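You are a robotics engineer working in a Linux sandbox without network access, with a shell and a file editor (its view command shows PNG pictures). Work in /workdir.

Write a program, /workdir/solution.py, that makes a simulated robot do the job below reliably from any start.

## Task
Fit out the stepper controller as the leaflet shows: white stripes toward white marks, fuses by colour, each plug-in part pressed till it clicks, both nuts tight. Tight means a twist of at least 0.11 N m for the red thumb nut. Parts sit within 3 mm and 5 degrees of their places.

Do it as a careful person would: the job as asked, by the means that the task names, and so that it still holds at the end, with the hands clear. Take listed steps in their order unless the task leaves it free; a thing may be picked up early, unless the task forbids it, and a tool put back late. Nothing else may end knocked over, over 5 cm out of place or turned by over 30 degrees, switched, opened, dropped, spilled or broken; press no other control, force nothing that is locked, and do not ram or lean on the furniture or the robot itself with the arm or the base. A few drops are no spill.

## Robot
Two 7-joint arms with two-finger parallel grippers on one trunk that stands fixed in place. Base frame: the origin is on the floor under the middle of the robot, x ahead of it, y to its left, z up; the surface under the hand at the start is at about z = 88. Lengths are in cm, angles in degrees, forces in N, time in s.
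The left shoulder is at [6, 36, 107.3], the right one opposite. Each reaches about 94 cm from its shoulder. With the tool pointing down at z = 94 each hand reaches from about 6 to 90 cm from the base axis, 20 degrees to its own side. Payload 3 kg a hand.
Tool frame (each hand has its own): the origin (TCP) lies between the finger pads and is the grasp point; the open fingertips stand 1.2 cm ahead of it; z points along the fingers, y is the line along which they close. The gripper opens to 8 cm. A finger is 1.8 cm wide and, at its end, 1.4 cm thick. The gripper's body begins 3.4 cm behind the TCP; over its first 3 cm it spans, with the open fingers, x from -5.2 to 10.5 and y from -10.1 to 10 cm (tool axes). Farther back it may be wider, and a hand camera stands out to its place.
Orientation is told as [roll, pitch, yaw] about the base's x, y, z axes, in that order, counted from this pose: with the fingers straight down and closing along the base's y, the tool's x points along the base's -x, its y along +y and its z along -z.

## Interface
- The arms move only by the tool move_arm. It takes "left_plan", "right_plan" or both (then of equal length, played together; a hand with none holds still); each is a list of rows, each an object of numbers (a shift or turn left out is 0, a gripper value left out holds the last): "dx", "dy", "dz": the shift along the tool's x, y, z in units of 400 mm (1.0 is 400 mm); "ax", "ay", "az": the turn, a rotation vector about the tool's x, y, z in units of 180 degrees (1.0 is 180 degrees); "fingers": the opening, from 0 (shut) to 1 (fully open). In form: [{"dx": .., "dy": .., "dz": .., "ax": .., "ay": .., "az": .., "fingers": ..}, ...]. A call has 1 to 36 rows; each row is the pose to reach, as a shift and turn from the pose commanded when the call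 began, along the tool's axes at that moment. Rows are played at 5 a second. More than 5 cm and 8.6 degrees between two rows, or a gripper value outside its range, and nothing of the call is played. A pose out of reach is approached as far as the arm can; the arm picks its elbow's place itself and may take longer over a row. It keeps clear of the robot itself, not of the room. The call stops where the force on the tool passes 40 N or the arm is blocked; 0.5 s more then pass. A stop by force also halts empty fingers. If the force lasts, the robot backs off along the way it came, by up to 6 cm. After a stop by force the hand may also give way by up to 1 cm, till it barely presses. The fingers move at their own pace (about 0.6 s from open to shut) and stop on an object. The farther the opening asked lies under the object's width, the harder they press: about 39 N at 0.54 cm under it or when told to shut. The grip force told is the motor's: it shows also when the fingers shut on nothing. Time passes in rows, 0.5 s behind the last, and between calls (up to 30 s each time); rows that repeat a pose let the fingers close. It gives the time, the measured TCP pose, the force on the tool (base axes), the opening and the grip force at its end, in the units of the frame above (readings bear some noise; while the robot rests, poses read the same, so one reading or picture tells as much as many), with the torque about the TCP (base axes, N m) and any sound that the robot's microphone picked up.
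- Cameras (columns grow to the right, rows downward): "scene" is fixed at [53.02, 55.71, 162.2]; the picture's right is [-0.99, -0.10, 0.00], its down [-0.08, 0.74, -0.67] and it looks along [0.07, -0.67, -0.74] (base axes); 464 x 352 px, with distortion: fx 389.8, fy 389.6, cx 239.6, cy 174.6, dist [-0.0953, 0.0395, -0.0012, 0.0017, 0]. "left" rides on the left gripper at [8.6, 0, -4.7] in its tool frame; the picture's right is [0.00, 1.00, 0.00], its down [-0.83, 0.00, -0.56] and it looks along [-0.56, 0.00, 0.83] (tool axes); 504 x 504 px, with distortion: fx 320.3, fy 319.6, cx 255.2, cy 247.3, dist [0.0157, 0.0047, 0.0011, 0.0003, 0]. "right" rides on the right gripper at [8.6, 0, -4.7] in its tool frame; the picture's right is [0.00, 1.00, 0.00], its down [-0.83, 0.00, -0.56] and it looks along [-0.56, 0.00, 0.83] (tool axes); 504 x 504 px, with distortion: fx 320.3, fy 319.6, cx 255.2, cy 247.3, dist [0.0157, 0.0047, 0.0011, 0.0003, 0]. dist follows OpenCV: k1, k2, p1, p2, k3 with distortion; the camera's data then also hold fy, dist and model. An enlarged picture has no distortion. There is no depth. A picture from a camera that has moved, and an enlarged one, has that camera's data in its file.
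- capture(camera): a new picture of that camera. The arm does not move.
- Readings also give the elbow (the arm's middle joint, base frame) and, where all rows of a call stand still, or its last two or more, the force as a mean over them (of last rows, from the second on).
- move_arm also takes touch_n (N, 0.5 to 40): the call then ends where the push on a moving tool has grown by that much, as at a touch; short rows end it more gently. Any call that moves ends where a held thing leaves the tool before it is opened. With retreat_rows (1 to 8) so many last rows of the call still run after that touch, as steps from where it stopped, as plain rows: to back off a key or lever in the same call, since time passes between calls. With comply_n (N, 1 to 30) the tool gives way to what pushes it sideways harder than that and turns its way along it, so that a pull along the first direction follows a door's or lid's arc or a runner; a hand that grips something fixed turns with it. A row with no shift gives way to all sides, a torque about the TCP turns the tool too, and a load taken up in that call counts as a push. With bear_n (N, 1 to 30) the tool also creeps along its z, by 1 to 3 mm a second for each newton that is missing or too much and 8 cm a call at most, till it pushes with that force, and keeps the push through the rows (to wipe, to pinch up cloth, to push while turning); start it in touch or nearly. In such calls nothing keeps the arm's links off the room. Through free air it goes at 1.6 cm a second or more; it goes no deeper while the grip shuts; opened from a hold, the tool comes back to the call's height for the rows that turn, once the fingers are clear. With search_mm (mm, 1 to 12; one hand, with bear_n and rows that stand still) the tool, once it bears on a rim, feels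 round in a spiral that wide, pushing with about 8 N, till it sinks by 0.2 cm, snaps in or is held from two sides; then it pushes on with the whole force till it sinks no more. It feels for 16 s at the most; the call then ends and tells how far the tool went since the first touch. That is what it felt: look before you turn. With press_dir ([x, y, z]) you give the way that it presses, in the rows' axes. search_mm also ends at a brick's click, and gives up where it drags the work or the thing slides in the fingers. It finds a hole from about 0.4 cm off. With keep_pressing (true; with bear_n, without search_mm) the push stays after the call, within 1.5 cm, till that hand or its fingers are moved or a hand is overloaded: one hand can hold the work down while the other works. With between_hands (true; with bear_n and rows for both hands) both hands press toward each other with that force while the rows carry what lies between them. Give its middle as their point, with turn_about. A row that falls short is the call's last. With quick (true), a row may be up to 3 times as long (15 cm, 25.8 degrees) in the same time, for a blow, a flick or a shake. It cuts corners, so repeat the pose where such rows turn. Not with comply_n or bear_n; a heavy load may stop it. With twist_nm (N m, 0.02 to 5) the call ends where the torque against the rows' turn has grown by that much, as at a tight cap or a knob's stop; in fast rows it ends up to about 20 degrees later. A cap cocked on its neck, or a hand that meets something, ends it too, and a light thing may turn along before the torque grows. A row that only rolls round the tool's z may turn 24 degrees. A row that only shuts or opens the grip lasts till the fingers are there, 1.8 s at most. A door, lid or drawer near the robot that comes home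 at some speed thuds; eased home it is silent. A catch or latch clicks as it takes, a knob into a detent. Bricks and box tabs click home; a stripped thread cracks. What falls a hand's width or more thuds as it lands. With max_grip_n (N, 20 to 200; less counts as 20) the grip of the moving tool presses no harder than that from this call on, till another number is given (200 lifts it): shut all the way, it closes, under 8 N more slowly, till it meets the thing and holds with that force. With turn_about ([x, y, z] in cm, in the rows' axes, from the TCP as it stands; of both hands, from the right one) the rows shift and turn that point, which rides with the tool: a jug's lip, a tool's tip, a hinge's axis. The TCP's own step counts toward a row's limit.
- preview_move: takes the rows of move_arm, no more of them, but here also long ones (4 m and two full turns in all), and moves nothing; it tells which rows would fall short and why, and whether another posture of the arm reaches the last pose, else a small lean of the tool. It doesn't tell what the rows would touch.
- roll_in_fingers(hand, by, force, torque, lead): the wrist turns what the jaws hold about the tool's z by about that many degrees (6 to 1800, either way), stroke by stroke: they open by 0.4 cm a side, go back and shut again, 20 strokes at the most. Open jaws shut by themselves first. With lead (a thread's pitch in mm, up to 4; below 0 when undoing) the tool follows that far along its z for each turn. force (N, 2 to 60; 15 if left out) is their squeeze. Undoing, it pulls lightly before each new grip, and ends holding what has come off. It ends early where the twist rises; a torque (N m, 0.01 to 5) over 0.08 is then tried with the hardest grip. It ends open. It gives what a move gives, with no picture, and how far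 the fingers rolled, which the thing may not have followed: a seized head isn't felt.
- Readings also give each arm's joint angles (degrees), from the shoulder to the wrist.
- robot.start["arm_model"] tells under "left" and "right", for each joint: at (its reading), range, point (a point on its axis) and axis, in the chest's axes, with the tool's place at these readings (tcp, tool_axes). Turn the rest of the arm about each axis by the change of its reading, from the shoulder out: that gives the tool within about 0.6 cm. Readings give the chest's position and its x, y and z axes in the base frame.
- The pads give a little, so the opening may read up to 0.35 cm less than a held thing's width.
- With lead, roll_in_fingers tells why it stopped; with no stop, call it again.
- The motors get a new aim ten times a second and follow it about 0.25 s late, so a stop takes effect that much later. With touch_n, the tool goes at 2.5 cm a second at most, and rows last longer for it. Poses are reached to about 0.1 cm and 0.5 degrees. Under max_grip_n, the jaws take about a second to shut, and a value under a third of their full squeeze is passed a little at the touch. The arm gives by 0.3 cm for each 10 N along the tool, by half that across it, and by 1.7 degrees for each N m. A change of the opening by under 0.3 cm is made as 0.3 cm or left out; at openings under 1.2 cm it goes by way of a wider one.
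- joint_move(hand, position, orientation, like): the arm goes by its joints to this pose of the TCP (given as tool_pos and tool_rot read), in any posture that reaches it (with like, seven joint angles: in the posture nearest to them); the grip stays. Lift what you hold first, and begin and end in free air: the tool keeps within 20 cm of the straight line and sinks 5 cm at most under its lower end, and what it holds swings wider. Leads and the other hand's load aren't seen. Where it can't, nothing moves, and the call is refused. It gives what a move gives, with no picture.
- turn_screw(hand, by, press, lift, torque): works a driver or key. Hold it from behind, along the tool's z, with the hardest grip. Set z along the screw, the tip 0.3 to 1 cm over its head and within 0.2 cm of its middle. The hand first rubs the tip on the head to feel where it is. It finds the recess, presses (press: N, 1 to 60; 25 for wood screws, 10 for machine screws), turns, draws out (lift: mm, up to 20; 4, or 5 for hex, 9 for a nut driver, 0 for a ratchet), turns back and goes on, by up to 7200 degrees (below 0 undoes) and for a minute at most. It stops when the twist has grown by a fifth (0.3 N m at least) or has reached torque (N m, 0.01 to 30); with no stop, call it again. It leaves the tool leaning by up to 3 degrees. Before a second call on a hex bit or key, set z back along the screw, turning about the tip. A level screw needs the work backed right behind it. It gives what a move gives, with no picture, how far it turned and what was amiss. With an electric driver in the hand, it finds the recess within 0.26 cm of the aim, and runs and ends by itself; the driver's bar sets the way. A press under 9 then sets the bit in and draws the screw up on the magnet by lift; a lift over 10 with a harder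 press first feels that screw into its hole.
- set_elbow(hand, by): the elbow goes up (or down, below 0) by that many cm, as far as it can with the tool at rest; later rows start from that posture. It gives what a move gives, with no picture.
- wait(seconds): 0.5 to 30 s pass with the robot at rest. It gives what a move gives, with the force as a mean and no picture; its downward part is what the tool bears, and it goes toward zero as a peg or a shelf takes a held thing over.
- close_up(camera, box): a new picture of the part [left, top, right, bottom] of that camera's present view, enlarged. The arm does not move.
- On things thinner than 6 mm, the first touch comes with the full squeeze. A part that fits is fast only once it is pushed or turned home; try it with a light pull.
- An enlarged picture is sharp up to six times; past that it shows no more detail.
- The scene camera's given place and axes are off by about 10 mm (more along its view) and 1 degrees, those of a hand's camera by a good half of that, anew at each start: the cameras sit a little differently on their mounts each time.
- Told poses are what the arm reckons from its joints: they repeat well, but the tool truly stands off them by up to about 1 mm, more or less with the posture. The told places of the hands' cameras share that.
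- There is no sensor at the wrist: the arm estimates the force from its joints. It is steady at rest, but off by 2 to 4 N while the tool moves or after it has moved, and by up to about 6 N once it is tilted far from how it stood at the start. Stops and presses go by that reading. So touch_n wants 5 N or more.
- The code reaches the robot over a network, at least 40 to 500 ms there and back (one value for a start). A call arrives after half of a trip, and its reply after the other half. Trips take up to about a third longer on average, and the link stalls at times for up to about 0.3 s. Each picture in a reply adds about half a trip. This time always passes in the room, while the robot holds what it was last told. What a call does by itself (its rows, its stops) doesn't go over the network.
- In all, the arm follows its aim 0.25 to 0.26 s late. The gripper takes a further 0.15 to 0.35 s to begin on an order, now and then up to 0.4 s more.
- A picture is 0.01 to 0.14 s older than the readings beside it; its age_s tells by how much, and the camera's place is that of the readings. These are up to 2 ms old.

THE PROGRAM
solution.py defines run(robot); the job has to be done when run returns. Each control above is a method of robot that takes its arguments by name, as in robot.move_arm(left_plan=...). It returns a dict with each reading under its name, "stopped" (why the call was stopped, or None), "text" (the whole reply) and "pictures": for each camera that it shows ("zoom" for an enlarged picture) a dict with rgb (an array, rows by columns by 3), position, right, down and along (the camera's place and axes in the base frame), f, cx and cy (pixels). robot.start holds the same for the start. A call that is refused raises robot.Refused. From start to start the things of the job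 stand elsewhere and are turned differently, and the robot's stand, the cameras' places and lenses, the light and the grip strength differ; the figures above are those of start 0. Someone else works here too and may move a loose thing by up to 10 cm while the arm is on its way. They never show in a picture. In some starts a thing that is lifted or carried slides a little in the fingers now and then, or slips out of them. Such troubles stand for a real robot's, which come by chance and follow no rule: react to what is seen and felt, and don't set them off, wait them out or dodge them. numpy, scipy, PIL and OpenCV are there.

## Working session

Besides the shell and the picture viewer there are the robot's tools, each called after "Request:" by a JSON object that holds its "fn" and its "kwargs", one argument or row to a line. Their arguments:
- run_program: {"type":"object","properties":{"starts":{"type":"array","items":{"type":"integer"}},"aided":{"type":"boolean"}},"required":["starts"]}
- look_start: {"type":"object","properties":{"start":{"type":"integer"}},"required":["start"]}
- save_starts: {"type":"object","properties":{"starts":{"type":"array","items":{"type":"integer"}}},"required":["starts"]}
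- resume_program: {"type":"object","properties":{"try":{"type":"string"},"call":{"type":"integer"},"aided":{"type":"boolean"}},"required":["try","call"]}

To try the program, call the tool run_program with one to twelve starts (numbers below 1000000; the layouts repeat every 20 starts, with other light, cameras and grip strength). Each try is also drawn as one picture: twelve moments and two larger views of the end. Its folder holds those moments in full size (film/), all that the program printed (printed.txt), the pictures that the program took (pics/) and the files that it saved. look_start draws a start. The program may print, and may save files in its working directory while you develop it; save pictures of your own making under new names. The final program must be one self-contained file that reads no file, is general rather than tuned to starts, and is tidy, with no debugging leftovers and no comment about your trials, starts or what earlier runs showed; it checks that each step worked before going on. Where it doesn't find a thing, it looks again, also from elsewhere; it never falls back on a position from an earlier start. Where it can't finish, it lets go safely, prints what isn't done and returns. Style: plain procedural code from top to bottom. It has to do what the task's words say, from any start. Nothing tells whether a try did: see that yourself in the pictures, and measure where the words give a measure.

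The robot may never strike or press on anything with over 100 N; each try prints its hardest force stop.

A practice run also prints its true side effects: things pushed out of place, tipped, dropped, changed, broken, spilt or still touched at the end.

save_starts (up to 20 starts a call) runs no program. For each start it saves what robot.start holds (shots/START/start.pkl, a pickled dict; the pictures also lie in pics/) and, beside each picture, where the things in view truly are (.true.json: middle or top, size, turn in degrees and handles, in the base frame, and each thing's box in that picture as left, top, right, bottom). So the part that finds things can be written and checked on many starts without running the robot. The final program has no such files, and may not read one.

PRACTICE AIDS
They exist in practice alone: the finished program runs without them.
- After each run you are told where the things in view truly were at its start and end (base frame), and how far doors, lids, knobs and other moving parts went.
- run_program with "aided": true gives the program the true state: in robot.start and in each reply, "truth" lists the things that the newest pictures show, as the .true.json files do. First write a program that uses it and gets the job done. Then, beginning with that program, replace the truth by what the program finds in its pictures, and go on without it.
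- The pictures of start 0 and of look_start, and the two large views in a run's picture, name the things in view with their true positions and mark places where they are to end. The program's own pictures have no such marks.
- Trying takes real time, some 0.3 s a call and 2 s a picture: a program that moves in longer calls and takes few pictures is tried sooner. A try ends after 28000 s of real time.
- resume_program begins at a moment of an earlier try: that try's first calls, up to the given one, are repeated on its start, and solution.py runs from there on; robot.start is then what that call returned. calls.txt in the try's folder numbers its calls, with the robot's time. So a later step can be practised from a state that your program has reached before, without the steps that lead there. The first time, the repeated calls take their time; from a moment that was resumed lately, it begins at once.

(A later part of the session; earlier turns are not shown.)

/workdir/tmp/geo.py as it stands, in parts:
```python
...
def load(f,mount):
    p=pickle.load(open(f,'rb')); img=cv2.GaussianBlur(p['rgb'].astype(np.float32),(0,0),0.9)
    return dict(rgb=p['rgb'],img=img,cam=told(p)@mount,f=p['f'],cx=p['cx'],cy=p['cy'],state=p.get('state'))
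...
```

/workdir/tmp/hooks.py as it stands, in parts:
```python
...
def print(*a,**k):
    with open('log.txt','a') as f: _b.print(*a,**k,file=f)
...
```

```bash
cd /workdir && grep -h "roll" runs/026_start8[0-2]/log.txt | cut -c1-420; python3 tmp/blk.py 3500 026_start86
```

```text
    c312 roll r by=1800 force=15 torque=0.16 lead=0.8 [-8.12  0.1   5.17] h=0.23 F [2.1, -1.2, 0.9] Tz 0.01 w 2.52 |  fingers rolled: 1060.0 strokes: 7
    c313 roll r by=1800 force=15 torque=0.16 lead=0.8 [-8.17  0.03  5.01] h=0.07 F [1.5, -1.5, 0.0] Tz -0.03 w 2.55 |  fingers rolled: 900.0 strokes: 6
    c314 roll r by=1800 force=15 torque=0.16 lead=0.8 [-8.16 -0.03  4.93] h=0.00 F [2.0, -0.9, -0.2] Tz 0.04 w 2.38 | the twist at the wrist rose to the torque asked for fingers rolled: 239.0 strokes: 4 stopped: the twist at the wrist rose to the torque asked for
    c331 roll r by=1800 force=15 torque=0.16 lead=0.8 [7.89 0.35 5.28] h=0.34 F [1.5, -1.1, -0.7] Tz 0.12 w 2.52 |  fingers rolled: 1060.0 strokes: 7
    c332 roll r by=1800 force=15 torque=0.16 lead=0.8 [7.89 0.28 4.96] h=0.02 F [0.7, -0.2, 0.7] Tz -0.1 w 2.55 |  fingers rolled: 900.0 strokes: 6
    c333 roll r by=1800 force=15 torque=0.16 lead=0.8 [7.89 0.26 4.93] h=-0.01 F [1.7, -1.5, 0.1] Tz 0.04 w 2.45 | the twist at the wrist rose to the torque asked for fingers rolled: 248.0 strokes: 4 stopped: the twist at the wrist rose to the torque asked for
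    c337 roll r by=1800 force=15 torque=0.16 lead=0.8 [-8.14  0.2   5.24] h=0.30 F [-0.1, 1.6, -1.4] Tz 0.22 w 2.53 |  fingers rolled: 1060.0 strokes: 7
    c338 roll r by=1800 force=15 torque=0.16 lead=0.8 [-8.09  0.16  5.05] h=0.11 F [-1.0, 1.3, -1.2] Tz 0.23 w 2.53 |  fingers rolled: 900.0 strokes: 6
    c339 roll r by=1800 force=15 torque=0.16 lead=0.8 [-8.07  0.23  4.99] h=0.05 F [-1.9, 0.4, -1.7] Tz 0.22 w 2.55 | the twist at the wrist rose to the torque asked for fingers rolled: 216.0 strokes: 4 stopped: the twist at the wrist rose to the torque asked for
    c356 roll r by=1800 force=15 torque=0.16 lead=0.8 [7.87 0.14 5.26] h=0.31 F [0.3, 0.9, 0.1] Tz 0.22 w 2.53 |  fingers rolled: 1070.0 strokes: 7
    c357 roll r by=1800 force=15 torque=0.16 lead=0.8 [7.91 0.17 5.06] h=0.11 F [-0.1, 2.6, 0.0] Tz 0.16 w 2.44 |  fingers rolled: 900.0 strokes: 6
    c358 roll r by=1800 force=15 torque=0.16 lead=0.8 [7.96 0.18 4.93] h=-0.02 F [-1.1, 1.5, -0.8] Tz 0.05 w 2.37 | the twist at the wrist rose to the torque asked for fingers rolled: 223.0 strokes: 4 stopped: the twist at the wrist rose to the torque asked for
    c308 roll r by=1800 force=15 torque=0.16 lead=0.8 [-8.06  0.13  5.18] h=0.26 F [-1.1, 0.3, -0.2] Tz -0.14 w 2.54 |  fingers rolled: 1060.0 strokes: 7
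    c309 roll r by=1800 force=15 torque=0.16 lead=0.8 [-7.97  0.08  5.05] h=0.13 F [-0.2, 0.5, 0.0] Tz -0.11 w 2.54 |  fingers rolled: 900.0 strokes: 6
    c310 roll r by=1800 force=15 torque=0.16 lead=0.8 [-7.92  0.13  5.  ] h=0.08 F [0.5, -1.2, -1.0] Tz -0.16 w 2.44 | the twist at the wrist rose to the torque asked for fingers rolled: 223.0 strokes: 4 stopped: the twist at the wrist rose to the torque asked for
    c327 roll r by=1800 force=15 torque=0.16 lead=0.8 [7.94 0.18 5.23] h=0.27 F [-1.5, 0.1, 0.0] Tz -0.21 w 2.54 |  fingers rolled: 1070.0 strokes: 7
    c328 roll r by=1800 force=15 torque=0.16 lead=0.8 [8.08 0.18 5.04] h=0.09 F [-1.1, -0.1, -0.7] Tz -0.23 w 2.54 |  fingers rolled: 900.0 strokes: 6
    c329 roll r by=1800 force=15 torque=0.16 lead=0.8 [8.   0.23 5.01] h=0.06 F [-1.2, 0.3, 0.2] Tz -0.16 w 2.44 | the twist at the wrist rose to the torque asked for fingers rolled: 223.0 strokes: 4 stopped: the twist at the wrist rose to the torque asked for
#### 026_start86
== term [1.7 4.4] call 78 t=1102
  plan right g 2 w1.15 from (-18.0,0.0,-3.7|0,-0,-0) L10 to (1.7,4.4,0.1|0,0,0) L10
  [v033] m term 0.81 (-18.0,-0.1,-3.7|0,0,-0) <c84  [-16.73 1.06 2.04] stopped in row 4 (right hand): the held thing left the tool>
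  SLIP
  [v035] m term 0.65 (-20.2,-1.0,-3.1|71,-63,-66)t88
  ..[v038] INSPECT term 0.54 (-20.2,-1.0,-3.1|70,-65,-66)t89 t=1223
  plan left g 0 w2.47 from (-20.2,-1.0,-3.1|71,-66,-66)t90 L0 to (-18.5,0.4,-3.1|0,127,127)t90 L0
  [v039] held 0.66 (-0.0,-0.0,-0.0|0,0,-0)      c104 move l bear_n=5 [-18.44   1.54  -2.26] h=-4.69 F [0.3, 1.0, 4.9] Tz -0.02 w 1.76 |
  ..[v042] INSPECT term 0.64 (-18.5,0.5,-3.2|22,-112,-111)t90 t=1384
  plan left g 0 w2.02 from (-18.5,0.5,-3.1|25,-113,-113)t90 L0 to (-18.5,0.4,-3.1|0,127,127)t90 L0
  [v043] held 0.44 (0.0,-0.0,0.0|-0,-0,0)      c121 move l bear_n=5 [-18.49   1.55  -2.51] h=-4.94 F [0.0, 0.4, 5.3] Tz -0.05 w 1.8 |
  ..[v046] INSPECT term 0.61 (-18.3,0.7,-3.2|4,-122,-125)t88 t=1584
  plan right g 1 w2.03 from (-18.3,0.7,-3.1|5,-124,-124)t90 L0 to (-4.4,-5.4,0.0|-0,-0,-180) L90
  [v047] held 0.71 (0.0,0.0,-0.0|-0,-0,-0)      c139 move r bear_n=5 [-4.4  -5.97  2.  ] h=-0.36 F [-0.1, 1.8, 6.1] Tz -0.24 w 2.0 |
  ..[v050] INSPECT term 0.79 (-4.3,-5.3,0.0|-0,0,-179) t=1754
  plan left g 1 w2.07 from (-4.3,-5.3,0.0|-0,-0,-179) L0 to (-15.0,5.5,-3.7|0,0,0) L0
  [v051] m term 0.70 (-4.4,-5.3,-0.0|-0,-0,179)
  [v052] held 0.57 (-0.0,-0.0,-0.0|0,-0,-0)      c159 move l bear_n=5 [-14.92   5.59  -1.51] h=-3.94 F [-2.6, -0.8, 5.5] Tz -0.04 w 2.0 |
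  ..[v055] INSPECT term 0.67 (-15.0,5.5,-3.7|-1,0,0) t=1927
  plan right g 2 w1.15 from (-15.0,5.6,-3.7|0,0,0) L5 to (1.7,4.4,0.1|0,0,0) L5
  [v056] m term 0.74 (-15.0,5.4,-3.7|-0,-0,-0)
  [v057] held 0.47 (0.0,0.0,0.0|0,0,-0)  b0.72..!
  SHORT right [ 0.21  0.18  1.84 -0.99  0.8   0.09] [28.5, 33.1, -14.4, 85.6, 14.0, 61.7, -79.7]
== term [-5.1  4.4] call 195 t=2116
  plan left g 2 w1.15 from (-27.2,0.0,-3.7|0,0,-0) L10 to (-5.1,4.3,0.1|0,0,0) L10
  [v060] m term 0.76 (-27.0,0.1,-3.7|0,0,0)
  SHORT left [ 7.96 -0.14  1.14 -0.13 -0.11  0.34] [163.6, -79.6, -91.1, 68.7, -73.7, 84.6, -38.1]
  [v061] held 0.38 (-0.0,-0.0,0.0|0,-0,0)      c207 move l bear_n=5 [-27.53   0.14  -1.24] h=-3.68 F [-0.1, -2.6, 4.8] Tz -0.13 w 1.12 |
  ..[v064] INSPECT term 0.70 (-27.4,0.1,-3.5|-0,0,0) t=2249
  plan left g 2 w1.15 from (-27.4,0.1,-3.7|0,0,0) L10 to (-5.1,4.3,0.1|0,0,0) L10
  [v065] m term 0.73 (-27.2,0.1,-3.7|-0,0,0)
  SHORT left [ 8.15 -0.08  1.27 -0.12 -0.12 -0.2 ] [163.5, -79.8, -91.1, 68.7, -74.0, 84.6, -37.8]
  [v066] held 0.37 (-0.0,-0.0,0.0|-0,-0,0) SLID     c226 move l bear_n=5 [-27.74   0.18  -1.37] h=-3.81 F [0.7, -0.3, 5.7] Tz 0.15 w 1.12 |
  ..[v069] INSPECT term 0.68 (-27.7,0.1,-3.5|-0,0,0) t=2411
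  plan left g 2 w1.15 from (-27.7,0.1,-3.7|0,0,0) L10 to (-5.1,4.3,0.1|0,0,0) L10
  [v070] m term 0.77 (-27.5,0.1,-3.7|0,0,0)
  SHORT left [ 8.2  -0.14  1.36  0.11  0.32  0.05] [163.6, -80.0, -90.8, 68.5, -74.4, 85.2, -37.9]
  [v071] held 0.38 (0.0,-0.0,0.0|0,-0,0)      c245 move l bear_n=5 [-27.98   0.24  -1.43] h=-3.87 F [0.1, -0.5, 5.0] Tz 0.05 w 1.12 |
  ..[v074] INSPECT term 0.59 (-27.9,0.2,-3.5|0,0,1) t=2568
  plan left g 2 w1.15 from (-27.9,0.2,-3.7|0,0,1) L10 to (-5.1,4.3,0.1|0,0,0) L10
  [v075] m term 0.77 (-27.7,0.2,-3.7|0,0,1)
  SHORT left [ 8.   -0.09  1.33  0.19  0.04 -0.16] [163.9, -78.7, -92.7, 68.2, -72.2, 84.0, -38.1]
  [v076] held 0.37 (-0.0,-0.0,0.1|-0,-0,0) SLID     c264 move l bear_n=5 [-28.18   0.34  -1.47] h=-3.91 F [0.5, -0.6, 4.2] Tz -0.26 w 1.12 |
  ..[v079] INSPECT term 0.66 (-28.1,0.2,-3.5|-0,-0,1) t=2702
  Stopped: the term could not be fitted
  Not done: term, knob, module, driver, driver, driver, driver, red fuse, blue fuse, yellow fuse, relay, relay, pillar, pillar, bridge, nut, nut
```

```bash
cd /workdir && grep -n "SHORT\|j3" runs/026_start86/log.txt | sed 's/held.*j3/j3/' | cut -c1-140 | head -20; head -c 600 runs/026_start86/calls.txt; echo; grep -n "== " runs/026_start81/log.txt | cut -c1-110 | tail -8; grep -h "SHORT" runs/026_*/log.txt | sed 's/.*\] \[//; s/\]//' | awk -F, '{a=$1<0?-$1:$1; c=$3<0?-$3:$3; print int(a/15)*15, int(c/15)*15}' | sort -n | uniq -c; python3 - <<'E'
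import pickle
s=pickle.load(open('/workdir/shots/0/start.pkl','rb'))
for h in ('left','right'):
    m=s['arm_model'][h]; print(h, m.keys() if isinstance(m,dict) else type(m)); print(m)
E
```

```text
34:[v032] j3 39.2
38:SHORT right [ 0.23  0.2   1.68 -0.4   0.1  -0.  ] [-16.3, 36.0, 38.6, 89.0, -19.4, 61.0, -63.5]
62:[v057] j3 -15.3
66:SHORT right [ 0.21  0.18  1.84 -0.99  0.8   0.09] [28.5, 33.1, -14.4, 85.6, 14.0, 61.7, -79.7]
70:[v059] j3 -16.2
73:SHORT right [ 0.01  0.1   1.01 -0.24  0.1   0.5 ] [33.0, 37.5, -15.4, 76.8, 5.2, 68.5, -70.4]
77:SHORT left [ 7.96 -0.14  1.14 -0.13 -0.11  0.34] [163.6, -79.6, -91.1, 68.7, -73.7, 84.6, -38.1]
83:SHORT left [ 8.15 -0.08  1.27 -0.12 -0.12 -0.2 ] [163.5, -79.8, -91.1, 68.7, -74.0, 84.6, -37.8]
89:SHORT left [ 8.2  -0.14  1.36  0.11  0.32  0.05] [163.6, -80.0, -90.8, 68.5, -74.4, 85.2, -37.9]
95:SHORT left [ 8.   -0.09  1.33  0.19  0.04 -0.16] [163.9, -78.7, -92.7, 68.2, -72.2, 84.0, -38.1]
1 3.4 s move_arm
2 6.5 s move_arm
3 6.6 s close_up
4 13.5 s move_arm
5 13.7 s close_up
6 18.9 s move_arm
7 19.0 s close_up
8 25.7 s move_arm
9 25.9 s close_up
10 33.1 s move_arm
11 33.2 s close_up
12 39.3 s move_arm
13 39.4 s close_up
14 44.8 s move_arm
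15 45.0 s close_up
16 51.9 s move_arm
17 57.0 s move_arm
18 57.1 s close_up
19 62.4 s move_arm
20 62.5 s close_up
21 68.7 s move_arm
22 68.8 s close_up
23 76.2 s move_arm
24 76.3 s close_up
25 83.1 s move_arm
26 83.2 s close_up
27 88.5 s move_arm
28 88.7 s close_up
29 97.1 s move_arm
30 101.4 s move_arm
31 101.5 s close_up
32 119.6 s close_up
3
117:== yellow fuse [-1.4 -3.9] call 238 t=2676
125:== relay [ 1.8 -3.9] call 252 t=2727
133:== relay [ 5.  -3.9] call 266 t=2777
141:== pillar [8.  0.3] call 280 t=2882
146:== pillar [-8.   0.3] call 293 t=2956
151:== bridge [0.  0.3] call 307 t=3036
157:== nut [-8.   0.3] call 322 t=3160
165:== nut [8.  0.3] call 341 t=3726
     11 0 0
     41 0 15
     12 0 30
     26 15 0
     31 15 15
      2 15 30
      2 30 15
      4 150 90
left dict_keys(['at', 'range', 'point', 'axis', 'slides', 'tcp', 'tool_axes'])
{'at': [12.75, -16.45, 8.82, 119.8, 2.51, 76.54, 20.64], 'range': [[-164.0, 164.0], [-99.0, 99.0], [-164.0, 164.0], [6.0, 174.0], [-164.0, 164.0], [-33.0, 179.0], [-209.0, 119.0]], 'point': [[6.0, 36.0, 0.0], [6.0, 36.0, 0.0], [-2.73, 37.97, 30.31], [4.62, 35.01, 32.62], [41.24, 20.85, 31.65], [41.24, 20.85, 31.65], [49.47, 17.76, 20.94]], 'axis': [[0.0, 0.0, -1.0], [0.2206, 0.9754, 0.0], [0.2762, -0.0625, -0.9591], [0.3615, 0.9314, 0.0434], [-0.91, 0.3423, 0.2338], [0.3523, 0.9359, 0.0008], [0.0007, -0.0012, 1.0]], 'slides': [False, False, False, False, False, False, False], 'tcp': [49.46, 17.77, 10.94], 'tool_axes': [[-1.0, -0.0003, 0.0007], [-0.0003, 1.0, 0.0012], [-0.0007, 0.0012, -1.0]]}
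right dict_keys(['at', 'range', 'point', 'axis', 'slides', 'tcp', 'tool_axes'])
{'at': [3.63, -14.97, -1.1, 111.51, -0.29, 83.44, 2.56], 'range': [[-164.0, 164.0], [-99.0, 99.0], [-164.0, 164.0], [6.0, 174.0], [-164.0, 164.0], [-33.0, 179.0], [-209.0, 119.0]], 'point': [[6.0, -36.0, 0.0], [6.0, -36.0, 0.0], [-2.14, -36.52, 30.53], [5.82, -36.17, 32.66], [44.87, -34.44, 36.48], [44.87, -34.44, 36.48], [53.66, -34.04, 25.78]], 'axis': [[0.0, 0.0, 1.0], [-0.0633, 0.998, 0.0], [-0.2577, -0.0164, 0.9661], [-0.0448, 0.999, 0.005], [0.9925, 0.0451, -0.114], [-0.0454, 0.999, -0.0001], [0.0003, 0.0, -1.0]], 'slides': [False, False, False, False, False, False, False], 'tcp': [53.67, -34.04, 15.78], 'tool_axes': [[-1.0, -0.0006, -0.0003], [-0.0006, 1.0, 0.0], [0.0003, 0.0, -1.0]]}
```

```bash
cd /workdir && python3 tmp/blk.py 2500 026_start87 026_start78 026_start84; grep -A30 "== nut \[-8" runs/026_start81/log.txt | cut -c1-260 | head -40
```

```text
#### 026_start78
== term [-1.7  4.4] call 72 t=992
  plan left g 2 w1.15 from (-22.6,-0.2,-3.7|0,-0,89) L0 to (-1.7,4.4,0.1|0,0,-0) L0
  [v030] T: term is not where it was seen
  ..[v033] m term 0.63 (-12.6,-0.3,-3.2|59,-88,-84)t93
  ..[v036] INSPECT term 0.79 (-12.6,-0.2,-3.1|-76,-52,55)t88 t=1151
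  plan left g 1 w2.03 from (-12.6,-0.2,-3.1|-77,-53,53)t90 L0 to (-1.4,-2.2,0.0|0,0,-0) L90
  [v037] held 0.69 (-0.0,0.0,0.0|-0,0,-0)      c94 move l bear_n=5 [-1.53 -2.9   1.83] h=-0.48 F [-0.6, -1.4, 4.2] Tz 0.14 w 2.0 |
  ..[v040] INSPECT term 0.75 (-1.5,-2.1,0.0|-0,-0,-0) t=1328
  plan left g 2 w1.15 from (-1.5,-2.1,0.0|0,0,-0) L0 to (-1.7,4.4,0.1|0,0,-0) L0
  [v041] m term 0.77 (-1.5,-2.0,0.0|-0,-0,-0)
  [v042] held 0.56 (0.0,0.0,0.0|-0,0,-0)  b0.66.!
  SHORT left [ 0.03 -0.12  1.09  0.4  -0.   -0.  ] [15.5, 25.6, 12.5, 96.0, -5.7, 59.1, -57.7]
#### 026_start84
== term [5.1 4.4] call 45 t=806
  plan left g 2 w1.15 from (-13.4,0.0,-3.7|0,0,0) L5 to (5.1,4.4,0.1|0,0,0) L5
  [v026] T: term is not where it was seen
  [v027] m term 0.58 (-12.6,5.7,-3.7|0,0,-2)
  ..[v030] INSPECT term 0.72 (-12.5,5.7,-3.7|-0,0,-2) t=929
  plan left g 2 w1.15 from (-12.5,5.7,-3.7|0,0,-2) L5 to (5.1,4.4,0.1|0,0,0) L5
  [v031] m term 0.78 (-12.5,5.6,-3.7|-0,0,-1)
  [v032] held 0.39 (-0.0,-0.0,-0.0|-0,0,0)  b0.67..!
  SHORT left [ 0.26 -0.17  1.98  0.84  0.2   0.4 ] [20.4, 51.4, 18.0, 56.2, -10.2, 71.6, -55.8]
#### 026_start87
== pillar [8.  0.3] call 257 t=2289
  plan right g 2 w1.40 from (22.5,4.9,-3.7|0,0,-0) L0 to (7.9,0.3,0.0|0,0,0) L0
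  [v056] m pillar 0.78 (22.6,4.9,-3.7|0,0,-0) <c263  [20. 4.15 2.7] stopped in row 5 (right hand): the held thing left the tool>
  SLIP
  [v058] m pillar 0.65 (22.3,4.8,-3.7|0,0,-0)
  ..[v061] INSPECT pillar 0.67 (22.3,4.8,-3.8|-0,0,78) t=2359
  plan right g 2 w1.40 from (22.3,4.8,-3.7|0,0,168) L0 to (7.9,0.3,0.0|-0,-0,-180) L0
  [v062] m pillar 0.78 (22.3,4.8,-3.7|0,0,-0)
  [v063] held 0.54 (-0.0,-0.0,-0.0|0,0,-0)  b0.53.
== nut [-8.   0.3] call 322 t=3160
  plan right hold (0.00,0.00,1.60|0.0,0.0,180.0) g 2 w1.60 from (22.56,0.00,-3.75|0.0,0.0,0.0) L0 to (-8.04,0.36,3.30|0.0,0.0,0.1) L0
[v079] m nut 0.94 (22.68,-0.01,-3.75|0.0,0.0,0.0)
[v080] held 0.75 (0.01,0.04,-0.01|-0.0,0.0,0.0)  board 0.52 (-0.02,-0.05,0.03|-0.0,-0.0,0.1) j3 21.8
    c333 move r bear_n=5 [-8.    0.29  5.42] h=0.48 F [-0.9, 2.1, 4.2] Tz 0.28 w 1.48 | 
    c337 roll r by=1800 force=15 torque=0.16 lead=0.8 [-8.14  0.2   5.24] h=0.30 F [-0.1, 1.6, -1.4] Tz 0.22 w 2.53 |  fingers rolled: 1060.0 strokes: 7
    c338 roll r by=1800 force=15 torque=0.16 lead=0.8 [-8.09  0.16  5.05] h=0.11 F [-1.0, 1.3, -1.2] Tz 0.23 w 2.53 |  fingers rolled: 900.0 strokes: 6
    c339 roll r by=1800 force=15 torque=0.16 lead=0.8 [-8.07  0.23  4.99] h=0.05 F [-1.9, 0.4, -1.7] Tz 0.22 w 2.55 | the twist at the wrist rose to the torque asked for fingers rolled: 216.0 strokes: 4 stopped: the twist at the wrist rose to the torque asked 
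== nut [8.  0.3] call 341 t=3726
  plan right hold (0.00,0.00,1.60|0.0,0.0,180.0) g 2 w1.60 from (27.15,0.00,-3.75|0.0,0.0,0.0) L0 to (7.98,0.27,3.30|0.0,0.0,0.1) L0
[v081] m nut 0.94 (27.22,0.01,-3.76|0.0,0.0,0.0)
[v082] held 0.71 (0.02,0.03,0.01|-0.0,-0.0,0.0)  board 0.55 (-0.08,-0.02,0.08|-0.0,0.2,0.1) j3 17.0
    c352 move r bear_n=5 [7.95 0.36 5.36] h=0.41 F [-2.7, 0.1, 4.6] Tz 0.38 w 1.48 | 
    c356 roll r by=1800 force=15 torque=0.16 lead=0.8 [7.87 0.14 5.26] h=0.31 F [0.3, 0.9, 0.1] Tz 0.22 w 2.53 |  fingers rolled: 1070.0 strokes: 7
    c357 roll r by=1800 force=15 torque=0.16 lead=0.8 [7.91 0.17 5.06] h=0.11 F [-0.1, 2.6, 0.0] Tz 0.16 w 2.44 |  fingers rolled: 900.0 strokes: 6
    c358 roll r by=1800 force=15 torque=0.16 lead=0.8 [7.96 0.18 4.93] h=-0.02 F [-1.1, 1.5, -0.8] Tz 0.05 w 2.37 | the twist at the wrist rose to the torque asked for fingers rolled: 223.0 strokes: 4 stopped: the twist at the wrist rose to the torque asked fo
```

```bash
cd /workdir; ls; wc -l src/*; cat build.sh; cat src/a_model* src/c_motion*
```

```text
__pycache__
build.sh
pics
runs
shots
solution.py
src
start0
tmp
  266 src/a_model.py
  285 src/b_vision.py
  173 src/c_motion.py
   75 src/d_board.py
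  222 src/e_search.py
  175 src/f_planning.py
  259 src/g_handling.py
   39 src/z_job.py
 1494 total
#!/bin/bash
# ./build.sh [dev [extra.py]]
cd /workdir; cat src/[a-z]_*.py > solution.py
if [ "$1" = dev ]; then cat tmp/hooks.py >> solution.py; [ -n "$2" ] && cat $2 >> solution.py; fi
python3 -m py_compile solution.py
"""Fits out the stepper controller in the order of its leaflet.

Lengths are in cm and poses are 4 x 4 matrices. The board's frame has its origin in the middle of the
circuit board's top, x along the rows of sockets and y from the fuses to the terminal blocks. A part's
frame has its origin under its foot, with the white stripe toward -y.
"""
from collections import namedtuple
from functools import lru_cache
from itertools import islice, product

import cv2
import numpy as np
from numpy.linalg import inv, norm
from scipy.ndimage import maximum_filter
from scipy.optimize import least_squares
from scipy.signal import argrelmin
from scipy.spatial.transform import Rotation

# A box, or with depth 0 a cylinder; with no height it is a print.
Solid = namedtuple("Solid", "x y width depth bottom top colour", defaults=[None])

COLUMNS = (5.1, 1.7, -1.7, -5.1)
FUSES = {"red": -7.4, "blue": -4.4, "yellow": -1.4}
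STUDS = [Solid(x, 0.3, 0.49, 0, 0, 4.5) for x in (-8, 8)]
SOCKETS = ([Solid(x, 4.4, 2.08, 1.18, 0, 0.7, "green") for x in COLUMNS]
           + [Solid(x, 0.3, 1.58, 2.08, 0, 0.7) for x in COLUMNS]
           + [Solid(x, -3.9, 1.93, 0.72, 0, 0.7, shade) for shade, x in FUSES.items()]
           + [Solid(x, -3.9, 1.58, 1.98, 0, 0.7) for x in (1.8, 5.0)]
           + [Solid(-8, 3.9, 1.68, 3.08, 0, 0.7), Solid(8.1, -3.9, 1.29, 1.29, 0, 0.68), Solid(8.1, -3.9, 0.6, 0, 0.68, 1.75)])
MARKS = ([Solid(x, 3.55, 1.82, 0.32, 0, 0, "white") for x in COLUMNS]
         + [Solid(x, -1.05, 1.42, 0.37, 0, 0, "white") for x in COLUMNS]
         + [Solid(-8, 2.05, 1.52, 0.37, 0, 0, "white")])
BOARD = MARKS + SOCKETS + STUDS + [Solid(8.2, y, 0.8, 0, 0, 0.6) for y in (3.5, 4.9)]
TRAY_X, TRAY_Y, TRAY_Z, TABLE_Z = 28.7, (-6.45, 13.0), -3.75, -6.15
HOLDER = [Solid(0, 0, 1.93, 0.72, 0, 0.63)]
HOUSING = [Solid(0, 0, 19.6, 12.4, TRAY_Z, 0)]
TRAY = [Solid(0, sum(TRAY_Y) / 2, 2 * TRAY_X, TRAY_Y[1] - TRAY_Y[0], TABLE_Z, TRAY_Z)]
TABLE = [Solid(0, 27.5, 160, 80, TABLE_Z - 4, TABLE_Z)]

# Each colour's hue in degrees, and the least saturation that counts.
HUES = {"red": (1, 0.2), "orange": (20, 0.2), "yellow": (50, 0.2), "green": (131, 0.14), "board": (213, 0.2),
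        "blue": (225, 0.2), "purple": (267, 0.11)}

SHAPES = {
    "terminal block": [Solid(0, 0, 1.6, 0.7, 0, 0.58), Solid(0, 0, 2.03, 1.18, 0.58, 1.87, "green"),
                       Solid(0, -0.45, 1.92, 0.25, 1.89, 1.89, "white")]
                      + [Solid(x, 0.07, 0.345, 0, 1.89, 1.89) for x in (-0.75, -0.25, 0.25, 0.75)],
    "driver": [Solid(0, 0, 1.1, 1.6, 0, 0.58), Solid(0, 0, 1.53, 2.09, 0.58, 0.75, "purple"),
               Solid(0, 0.15, 1.29, 1.4, 0.75, 0.94), Solid(0, -0.87, 1.4, 0.3, 0.75, 0.9, "white")]
              + [Solid(x * 0.29, 0.15, 0.125, 1.4, 0.94, 1.96) for x in range(-2, 3)],
    "module": [Solid(0, 0, 1.2, 2.6, 0, 0.58), Solid(0, 0, 1.8, 3.19, 0.58, 0.74, "dark"),
               Solid(0, 0.25, 1.44, 1.98, 0.74, 1.53), Solid(0, -1.31, 1.5, 0.4, 0.74, 1.03, "white")],
    "knob": [Solid(0, 0, 1.8, 0, 0, 1.5, "dark"), Solid(0, 0, 1.59, 0, 1.5, 1.6), Solid(0, 0, 1.31, 0, 1.6, 1.6)],
    "relay": [Solid(0, 0, 1.1, 1.5, 0, 0.59), Solid(0, 0, 1.51, 1.93, 0.59, 2.11, "orange")],
    "pillar": [Solid(0, 0, 1.4, 0, 0, 3.0, "pale"), Solid(0, 0, 0.65, 0, 3.0, 3.0)],
    "nut": [Solid(0, 0, 1.2, 0, 0, 0.3), Solid(0, 0, 1.6, 0, 0.3, 1.2, "red"), Solid(0, 0, 0.64, 0, 1.2, 1.2)],
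    "bridge": [Solid(0, 0, 18, 3.41, 0, 0.3)]
              + [Solid(x, 0, 2.99, 2.99, 0.3, 1.28, "dark") for x in (-3.4, 3.4)]
              + [Solid(x, 0, 2.78, 0, 1.28, 1.28) for x in (-3.4, 3.4)]
              + [Solid(x, 0, 0.58, 0, 0.3, 0.3) for x in (-8, 8)],
    **{shade + " fuse": [Solid(0, 0, 1.81, 0.5, 0.56, 1.8, shade)] + [Solid(x, 0, 0.5, 0.07, 0, 0.56) for x in (-0.46, 0.46)]
       for shade in FUSES},
}

# period: the turn after which a part looks the same, 0 if it is round. stand: its foot's height in its stand on the tray.
# entry: how far above its seat it first meets the board's counterpart. hold: where the fingertips go (x, y, z).
# widths: what the jaws span along its y and its x.
Part = namedtuple("Part", "period stand entry hold widths")
PARTS = {
    "terminal block": Part(360, 0, 0.65, (0, 0, 1.0), (1.15, 2.07)),
    "driver": Part(360, 0, 0.65, (0, 0.15, 1.1), (1.4, 1.3)),
    "relay": Part(180, 0, 0.65, (0, 0, 1.1), (1.95, 1.55)),
    "nut": Part(0, 0, 1.3, (0, 0, 0.4), (1.6, 1.6)),
    **{shade + " fuse": Part(180, 0.07, 0.65, (0, 0, 0.9), (0.5, 1.89)) for shade in FUSES},
    "knob": Part(0, 0, 1.2, (0, 0, 0.6), (1.8, 1.8)),
    "module": Part(360, 0, 0.65, (0, 0.25, 1.14), (1.96, 1.46)),
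    "pillar": Part(0, 0, 4.6, (0, 0, 1.8), (1.4, 1.4)),
    "bridge": Part(180, 0.8, 1.6, (3.4, 0, 0.55), (3.0, 3.0)),
}
ON_STUDS = ("pillar", "bridge", "nut")
NUT_PITCH, NUT_TRAVEL, NUT_TWIST = 0.08, 0.45, 0.16

# The leaflet's steps: each part with its seat (x, y, z) on the board.
STEPS = ([("terminal block", (x, 4.4, 0.1)) for x in COLUMNS]
         + [("knob", (8.1, -3.9, 0.72)), ("module", (-8, 3.9, 0.1))]
         + [("driver", (x, 0.3, 0.1)) for x in COLUMNS]
         + [(shade + " fuse", (x, -3.9, 0.1)) for shade, x in FUSES.items()]
         + [("relay", (x, -3.9, 0.1)) for x in (1.8, 5.0)]
         + [("pillar", (x, 0.3, 0)) for x in (8, -8)]
         + [("bridge", (0, 0.3, 3.0))]
         + [("nut", (x, 0.3, 3.3)) for x in (-8, 8)])

# The places from which the tray is looked over, and the middles of the pictures that are taken around each.
STATIONS = np.array([(0, 3.3), (19.3, 3.3), (-19.3, 3.3)])
NEAR_TILES = np.array([(x, y) for x in (-4.8, 4.8) for y in (-4.8, 4.8)])
WIDE_TILES = np.array([(x, y) for x in (-9.6, 0, 9.6) for y in (-9.6, 0, 9.6)])
LANES = (-3.9, 4.4)

SHOULDERS = {"left": np.array([6.0, 36.0, 107.3]), "right": np.array([6.0, -36.0, 107.3])}
SIDE = {"left": 1, "right": -1}
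DOWN = np.diag([-1.0, 1.0, -1.0, 1.0])
MOUNT = np.array([[0, -0.8268, -0.5625, 8.56], [1, 0, 0, 0], [0, -0.5625, 0.8268, -4.7], [0, 0, 0, 1]])
TIP = 1.2
ARM_REACH = 70.9
STEEP = 32
STILL = [(0, 0)]

state = {}


class Failed(Exception):
    """A step did not work out."""


# ---------------------------------------------------------------- poses

def flat(x=0.0, y=0.0, z=0.0, yaw=0.0):
    """A shift with a turn about z, in degrees."""
    return nudge([x, y, z, 0, 0, yaw])


def nudge(vector):
    """The pose of a shift and a rotation vector in degrees."""
    pose = np.eye(4)
    pose[:3, :3] = cv2.Rodrigues(np.radians(vector[3:6], dtype=float))[0]
    pose[:3, 3] = vector[:3]
    return pose


TWEAKS = np.array([nudge(change) for change in np.eye(6) * 0.1])


def unfold(pose):
    """The shift and the rotation vector of a pose."""
    return np.r_[pose[:3, 3], Rotation.from_matrix(pose[:3, :3]).as_rotvec(degrees=True)]


def carry(pose, points):
    return np.asarray(points, float) @ pose[:3, :3].T + pose[:3, 3]


def raised(pose, height):
    return flat(z=height) @ pose


def yaw_of(pose):
    return np.degrees(np.arctan2(-pose[0, 1], pose[1, 1]))


def wrapped(angle, period=360):
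    return (angle + period / 2) % period - period / 2


def tilt_of(pose):
    return np.degrees(np.arccos(np.clip(pose[2, 2], -1, 1)))


def lean_of(tool):
    return 180 - tilt_of(tool)


def apart(first, second):
    return norm(first[:2, 3] - second[:2, 3])


def turn_between(first, second):
    return norm(unfold(inv(first) @ second)[3:])


# ---------------------------------------------------------------- shapes

def skin(solids):
    """Points all over these solids."""
    points = []
    for x, y, width, depth, bottom, top, _ in solids:
        size = np.array([width, depth or width, top - bottom])
        lines = [np.linspace(-0.5, 0.5, 2 * int(side / 1.1) + 3) for side in size]
        grid = np.stack(np.meshgrid(*lines), -1).reshape(-1, 3)
        grid = grid[(abs(grid) == 0.5).any(1)]
        if not depth:
            grid[:, :2] /= np.maximum(2 * norm(grid[:, :2], axis=1, keepdims=True), 1)
        points.append(grid * size + [x, y, (top + bottom) / 2])
    return np.unique(np.vstack(points), axis=0)


SKINS = {kind: skin(solids) for kind, solids in SHAPES.items()}
STUD_POINTS = skin(STUDS)


@lru_cache(None)
def extents(solids):
    """For a tuple of solids: their middles and half sizes, each indexed [axis, solid], and which are round."""
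    x, y, width, depth, bottom, top = np.reshape([solid[:6] for solid in solids], (-1, 6)).T
    return np.array([x, y, (top + bottom) / 2]), np.array([width, np.where(depth, depth, width), top - bottom]) / 2, depth == 0


def outside(points, solids):
    """How far the points lie beside each solid and above or below it, each indexed [solid, point]."""
    middles, halves, is_round = extents(tuple(solids))
    local = abs(points.T[:, None] - middles[..., None])
    over = local - halves[..., None]
    return np.where(is_round[:, None], np.hypot(local[0], local[1]) - halves[0, :, None], np.maximum(*over[:2])), over[2]


@lru_cache(None)
def bounds(solids):
    """The middle and the half size of the box around a tuple of solids, as columns."""
    middles, halves, _ = extents(solids)
    low, high = (middles - halves).min(1, keepdims=True), (middles + halves).max(1, keepdims=True)
    return (low + high) / 2, (high - low) / 2


def is_clear(points, things, room):
    """Whether the points keep more than this room from all the things, which are (pose, solids)."""
    points = np.ascontiguousarray(points.T)
    for pose, solids in things:
        middle, half = bounds(tuple(solids))
        local = pose[:3, :3].T @ (points - pose[:3, 3:])
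        near = (abs(local - middle) <= half + room).all(0)
        if near.any() and np.maximum(*outside(local[:, near].T, solids)).min() <= room:
            return False
    return True


@lru_cache(None)
def centre_of(kind):
    """A part's centre of mass, roughly."""
    solids = SHAPES[kind]
    return np.average([(s.x, s.y, (s.top + s.bottom) / 2) for s in solids], 0,
                      [s.width * (s.depth or s.width) * (s.top - s.bottom) for s in solids])


@lru_cache(None)
def rests(kind):
    """The poses in which a part stays put on the plane z = 0, with its centre over the origin; upright first."""
    found = [flat(z=PARTS[kind].stand)]
    if kind == "bridge":
        return found + [flat(), flat(z=2.05)]
    for turn in range(0, PARTS[kind].period or 1, 90):
        last = 170 if turn or kind == "pillar" else 183
        poses = [nudge([0, 0, 0, 0, tilt, 0]) @ flat(yaw=turn) @ flat(*-centre_of(kind)) for tilt in range(50, last)]
        heights = np.array([-carry(pose, SKINS[kind])[:, 2].min() for pose in poses])
        found += [raised(poses[k], heights[k]) for k in argrelmin(heights, order=5)[0]]
    return found


def ends_of(kind, pose):
    """A pose, and for a pillar also the one with its ends swapped."""
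    return [pose, pose @ nudge([0, 0, SHAPES[kind][0].top, 0, 180, 0])] if kind == "pillar" else [pose]


def likes(kind, pose):
    """The poses in which a part looks as it does in this one; a round part that lies has its y level in the first."""
    if not PARTS[kind].period and 20 < tilt_of(pose) < 160:
        pose = pose @ flat(yaw=np.degrees(np.arctan2(pose[2, 1], pose[2, 0])))
    return [end @ flat(yaw=turn) for end in ends_of(kind, pose) for turn in range(0, 360, PARTS[kind].period or 30)]


def nearest_like(kind, pose, model):
    """Of the poses in which a part looks as it does in this one, that which is turned most like the model."""
    pose = min(ends_of(kind, pose), key=lambda end: tilt_of(inv(end) @ model))
    change, period = inv(pose) @ model, PARTS[kind].period
    spin = np.degrees(np.arctan2(change[1, 0] - change[0, 1], change[0, 0] + change[1, 1]))
    return pose @ flat(yaw=period * round(spin / period) if period else spin)


# ---------------------------------------------------------------- moving and looking

def call(control, **arguments):
    try:
        state["reply"] = getattr(state["robot"], control)(**arguments)
    except state["robot"].Refused as refusal:
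        raise Failed(f"{control} was refused: {refusal}") from refusal
    return state["reply"]


def reading(hand):
    pose = np.eye(4)
    pose[:3, :3] = Rotation.from_euler("xyz", state["reply"][hand + "_tool_rot"], degrees=True).as_matrix()
    pose[:3, 3] = state["reply"][hand + "_tool_pos"]
    return pose @ DOWN


def measured(hand):
    """The tool's pose as read, less the offset that the reading had at the last picture."""
    return reading(hand) @ state[hand]["offset"]


def told_mount(hand):
    """The camera's pose on the hand as the robot tells it; it may stand further along its axis than drawn."""
    told = inv(reading(hand)) @ told_camera(state["reply"]["pictures"][hand])
    return MOUNT @ flat(z=(told[2, 3] - MOUNT[2, 3]) / MOUNT[2, 2])


def heard(sound):
    return any(line.startswith("heard") and sound in line for line in state["reply"]["text"].splitlines())


def opening(hand):
    return state["reply"][hand + "_gripper_width"]


def aim(hand):
    return state[hand]["aim"]


def tray_of(hand):
    """The tray's frame as this hand sees it: the pose that the board had at first."""
    return state[hand]["tray"]


def board_of(hand):
    return tray_of(hand) @ state["drift"]


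def other(hand):
    return "left" if hand == "right" else "right"


def wrist_turn(hand, pose):
    """The tool's heading, counted within the turn that this wrist can make."""
    middle = -65 * SIDE[hand]
    return middle + wrapped(yaw_of(pose) - middle)


def stretch(hand, pose):
    """How far the wrist lies from the shoulder."""
    axis = pose[:3, 2]
    away = pose[:3, 3] - 20.7 * axis - SHOULDERS[hand]
    along = away @ axis
    return np.hypot(along, norm(away - along * axis) - 8.8)


def reachable(hand, pose):
    """Whether the arm gets there; a hand that leans far has to point ahead with its camera on top."""
    if lean_of(pose) > STEEP and (lean_of(pose) > 101 or pose[2, 0] < 0 or pose[1, 1] > -0.97):
        return False
    return abs(wrist_turn(hand, pose) + 65 * SIDE[hand]) <= 135 and stretch(hand, pose) <= ARM_REACH


def drawn_in(hand, pose):
    """The pose, shifted toward the shoulder as far as the arm's length needs."""
    toward = SHOULDERS[hand][:2] - pose[:2, 3]
    while stretch(hand, pose) > ARM_REACH:
        pose = flat(*(0.2 * toward / norm(toward))) @ pose
    return pose


def between(hand, start, end, pace):
    """Poses that lead from start to end, a row apart."""
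    first, last = wrist_turn(hand, start), wrist_turn(hand, end)
    lean = unfold(inv(flat(yaw=-first) @ start) @ flat(yaw=-last) @ end) * [0, 0, 0, 1, 1, 1]
    shift = end[:3, 3] - start[:3, 3]
    count = int(max(norm(shift) / pace, (abs(last - first) + norm(lean)) / 8)) + 1
    poses = []
    for share in np.arange(1, count + 1) / count:
        pose = flat(yaw=share * (last - first)) @ start @ nudge(share * lean)
        pose[:3, 3] = start[:3, 3] + share * shift
        poses.append(pose)
    return poses


def move(hand, waypoints, fingers=None, pace=4.0, **options):
    """Leads the tool through the waypoints and lets it come to rest. Tells whether it got to the last one."""
    poses = [aim(hand)]
    for waypoint in waypoints:
        poses += between(hand, poses[-1], waypoint, pace)
    poses += [poses[-1]] * (0 if "bear_n" in options else 3)
    for first in range(1, len(poses), 36):
        rows = []
        for pose in poses[first:first + 36]:
            change = unfold(inv(aim(hand)) @ pose) / [40, 40, 40, 180, 180, 180]
            rows.append(dict(zip(("dx", "dy", "dz", "ax", "ay", "az"), change.tolist())))
            if fingers is not None:
                rows[-1]["fingers"] = float(np.clip(fingers / 8, 0, 1))
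        reply = call("move_arm", **{hand + "_plan": rows}, **options)
        miss = unfold(inv(pose) @ measured(hand))
        if reply["stopped"] or norm(miss[:3]) > 0.6 or norm(miss[3:]) > 3 or "bear_n" in options:
            state[hand]["aim"] = measured(hand)
            return False
        state[hand]["aim"] = pose
    return True


def grip(hand, width, **options):
    move(hand, [aim(hand)], width, **options)
    return opening(hand)


def way_up(hand, pose, height):
    """Poses that lead straight up to this height and there bring a leaning hand back to pointing down."""
    above = drawn_in(hand, raised(pose, max(0, height - pose[2, 3])))
    if lean_of(pose) <= STEEP:
        return [above]
    return [above, drawn_in(hand, flat(*above[:3, 3], yaw_of(above)) @ DOWN)]


def travel(hand, goal, fingers=None, pace=4.0):
    """Goes up, across above the studs, and down."""
    clear = tray_of(hand)[2, 3] + 5.2 + TIP
    if not move(hand, [*way_up(hand, aim(hand), clear), *way_up(hand, goal, clear)[::-1], goal], fingers, pace):
        raise Failed(f"the {hand} hand did not get where it was sent")


def park(hand):
    """Takes a hand out of the other's way."""
    rest = flat(36, 46 * SIDE[hand], 116, -45 * SIDE[hand]) @ DOWN
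    if norm(aim(hand)[:3, 3] - rest[:3, 3]) > 3:
        move(hand, [*way_up(hand, aim(hand), 106), rest])


def camera_pose(heading, lean, target, distance):
    """The tool pose whose camera looks at the target from this far."""
    pose = flat(yaw=heading) @ nudge([0, 0, 0, *lean, 0]) @ DOWN
    pose[:3, 3] = target - carry(pose @ MOUNT, [0, 0, distance])
    return pose


def fingers_of(hand):
    """The two fingers, as (pose, solids)."""
    half = opening(hand) / 2
    return (aim(hand), [Solid(0, side * (half + thick / 2 - 0.04), 2.0, thick, top, tip)
                        for side in (-1, 1) for thick, top, tip in ((1.6, -0.6, TIP), (2.7, -6, -0.6))])


def look(hand, target, half):
    """An enlarged picture of what lies within half cm of the target."""
    whole = state["robot"].start["pictures"][hand]
    seen = carry(inv(aim(hand) @ state[hand]["lens"] @ state[hand]["mount"]), target)
    size = np.clip(half * whole["f"] / seen[2], 42, 250)
    middle = np.clip(seen[:2] / seen[2] * whole["f"] + [whole["cx"], whole["cy"]], size, 503 - size)
    box = np.r_[middle - size, middle + size].round().astype(int).tolist()
    view = make_view(state["robot"].close_up(camera=hand, box=box)["pictures"]["zoom"], hand)
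    view["tool"] = state[hand]["aim"] = view["told"] @ inv(state[hand]["lens"])
    view["fingers"] = fingers_of(hand)
    state[hand]["offset"] = inv(reading(hand)) @ view["tool"]
    return view
```

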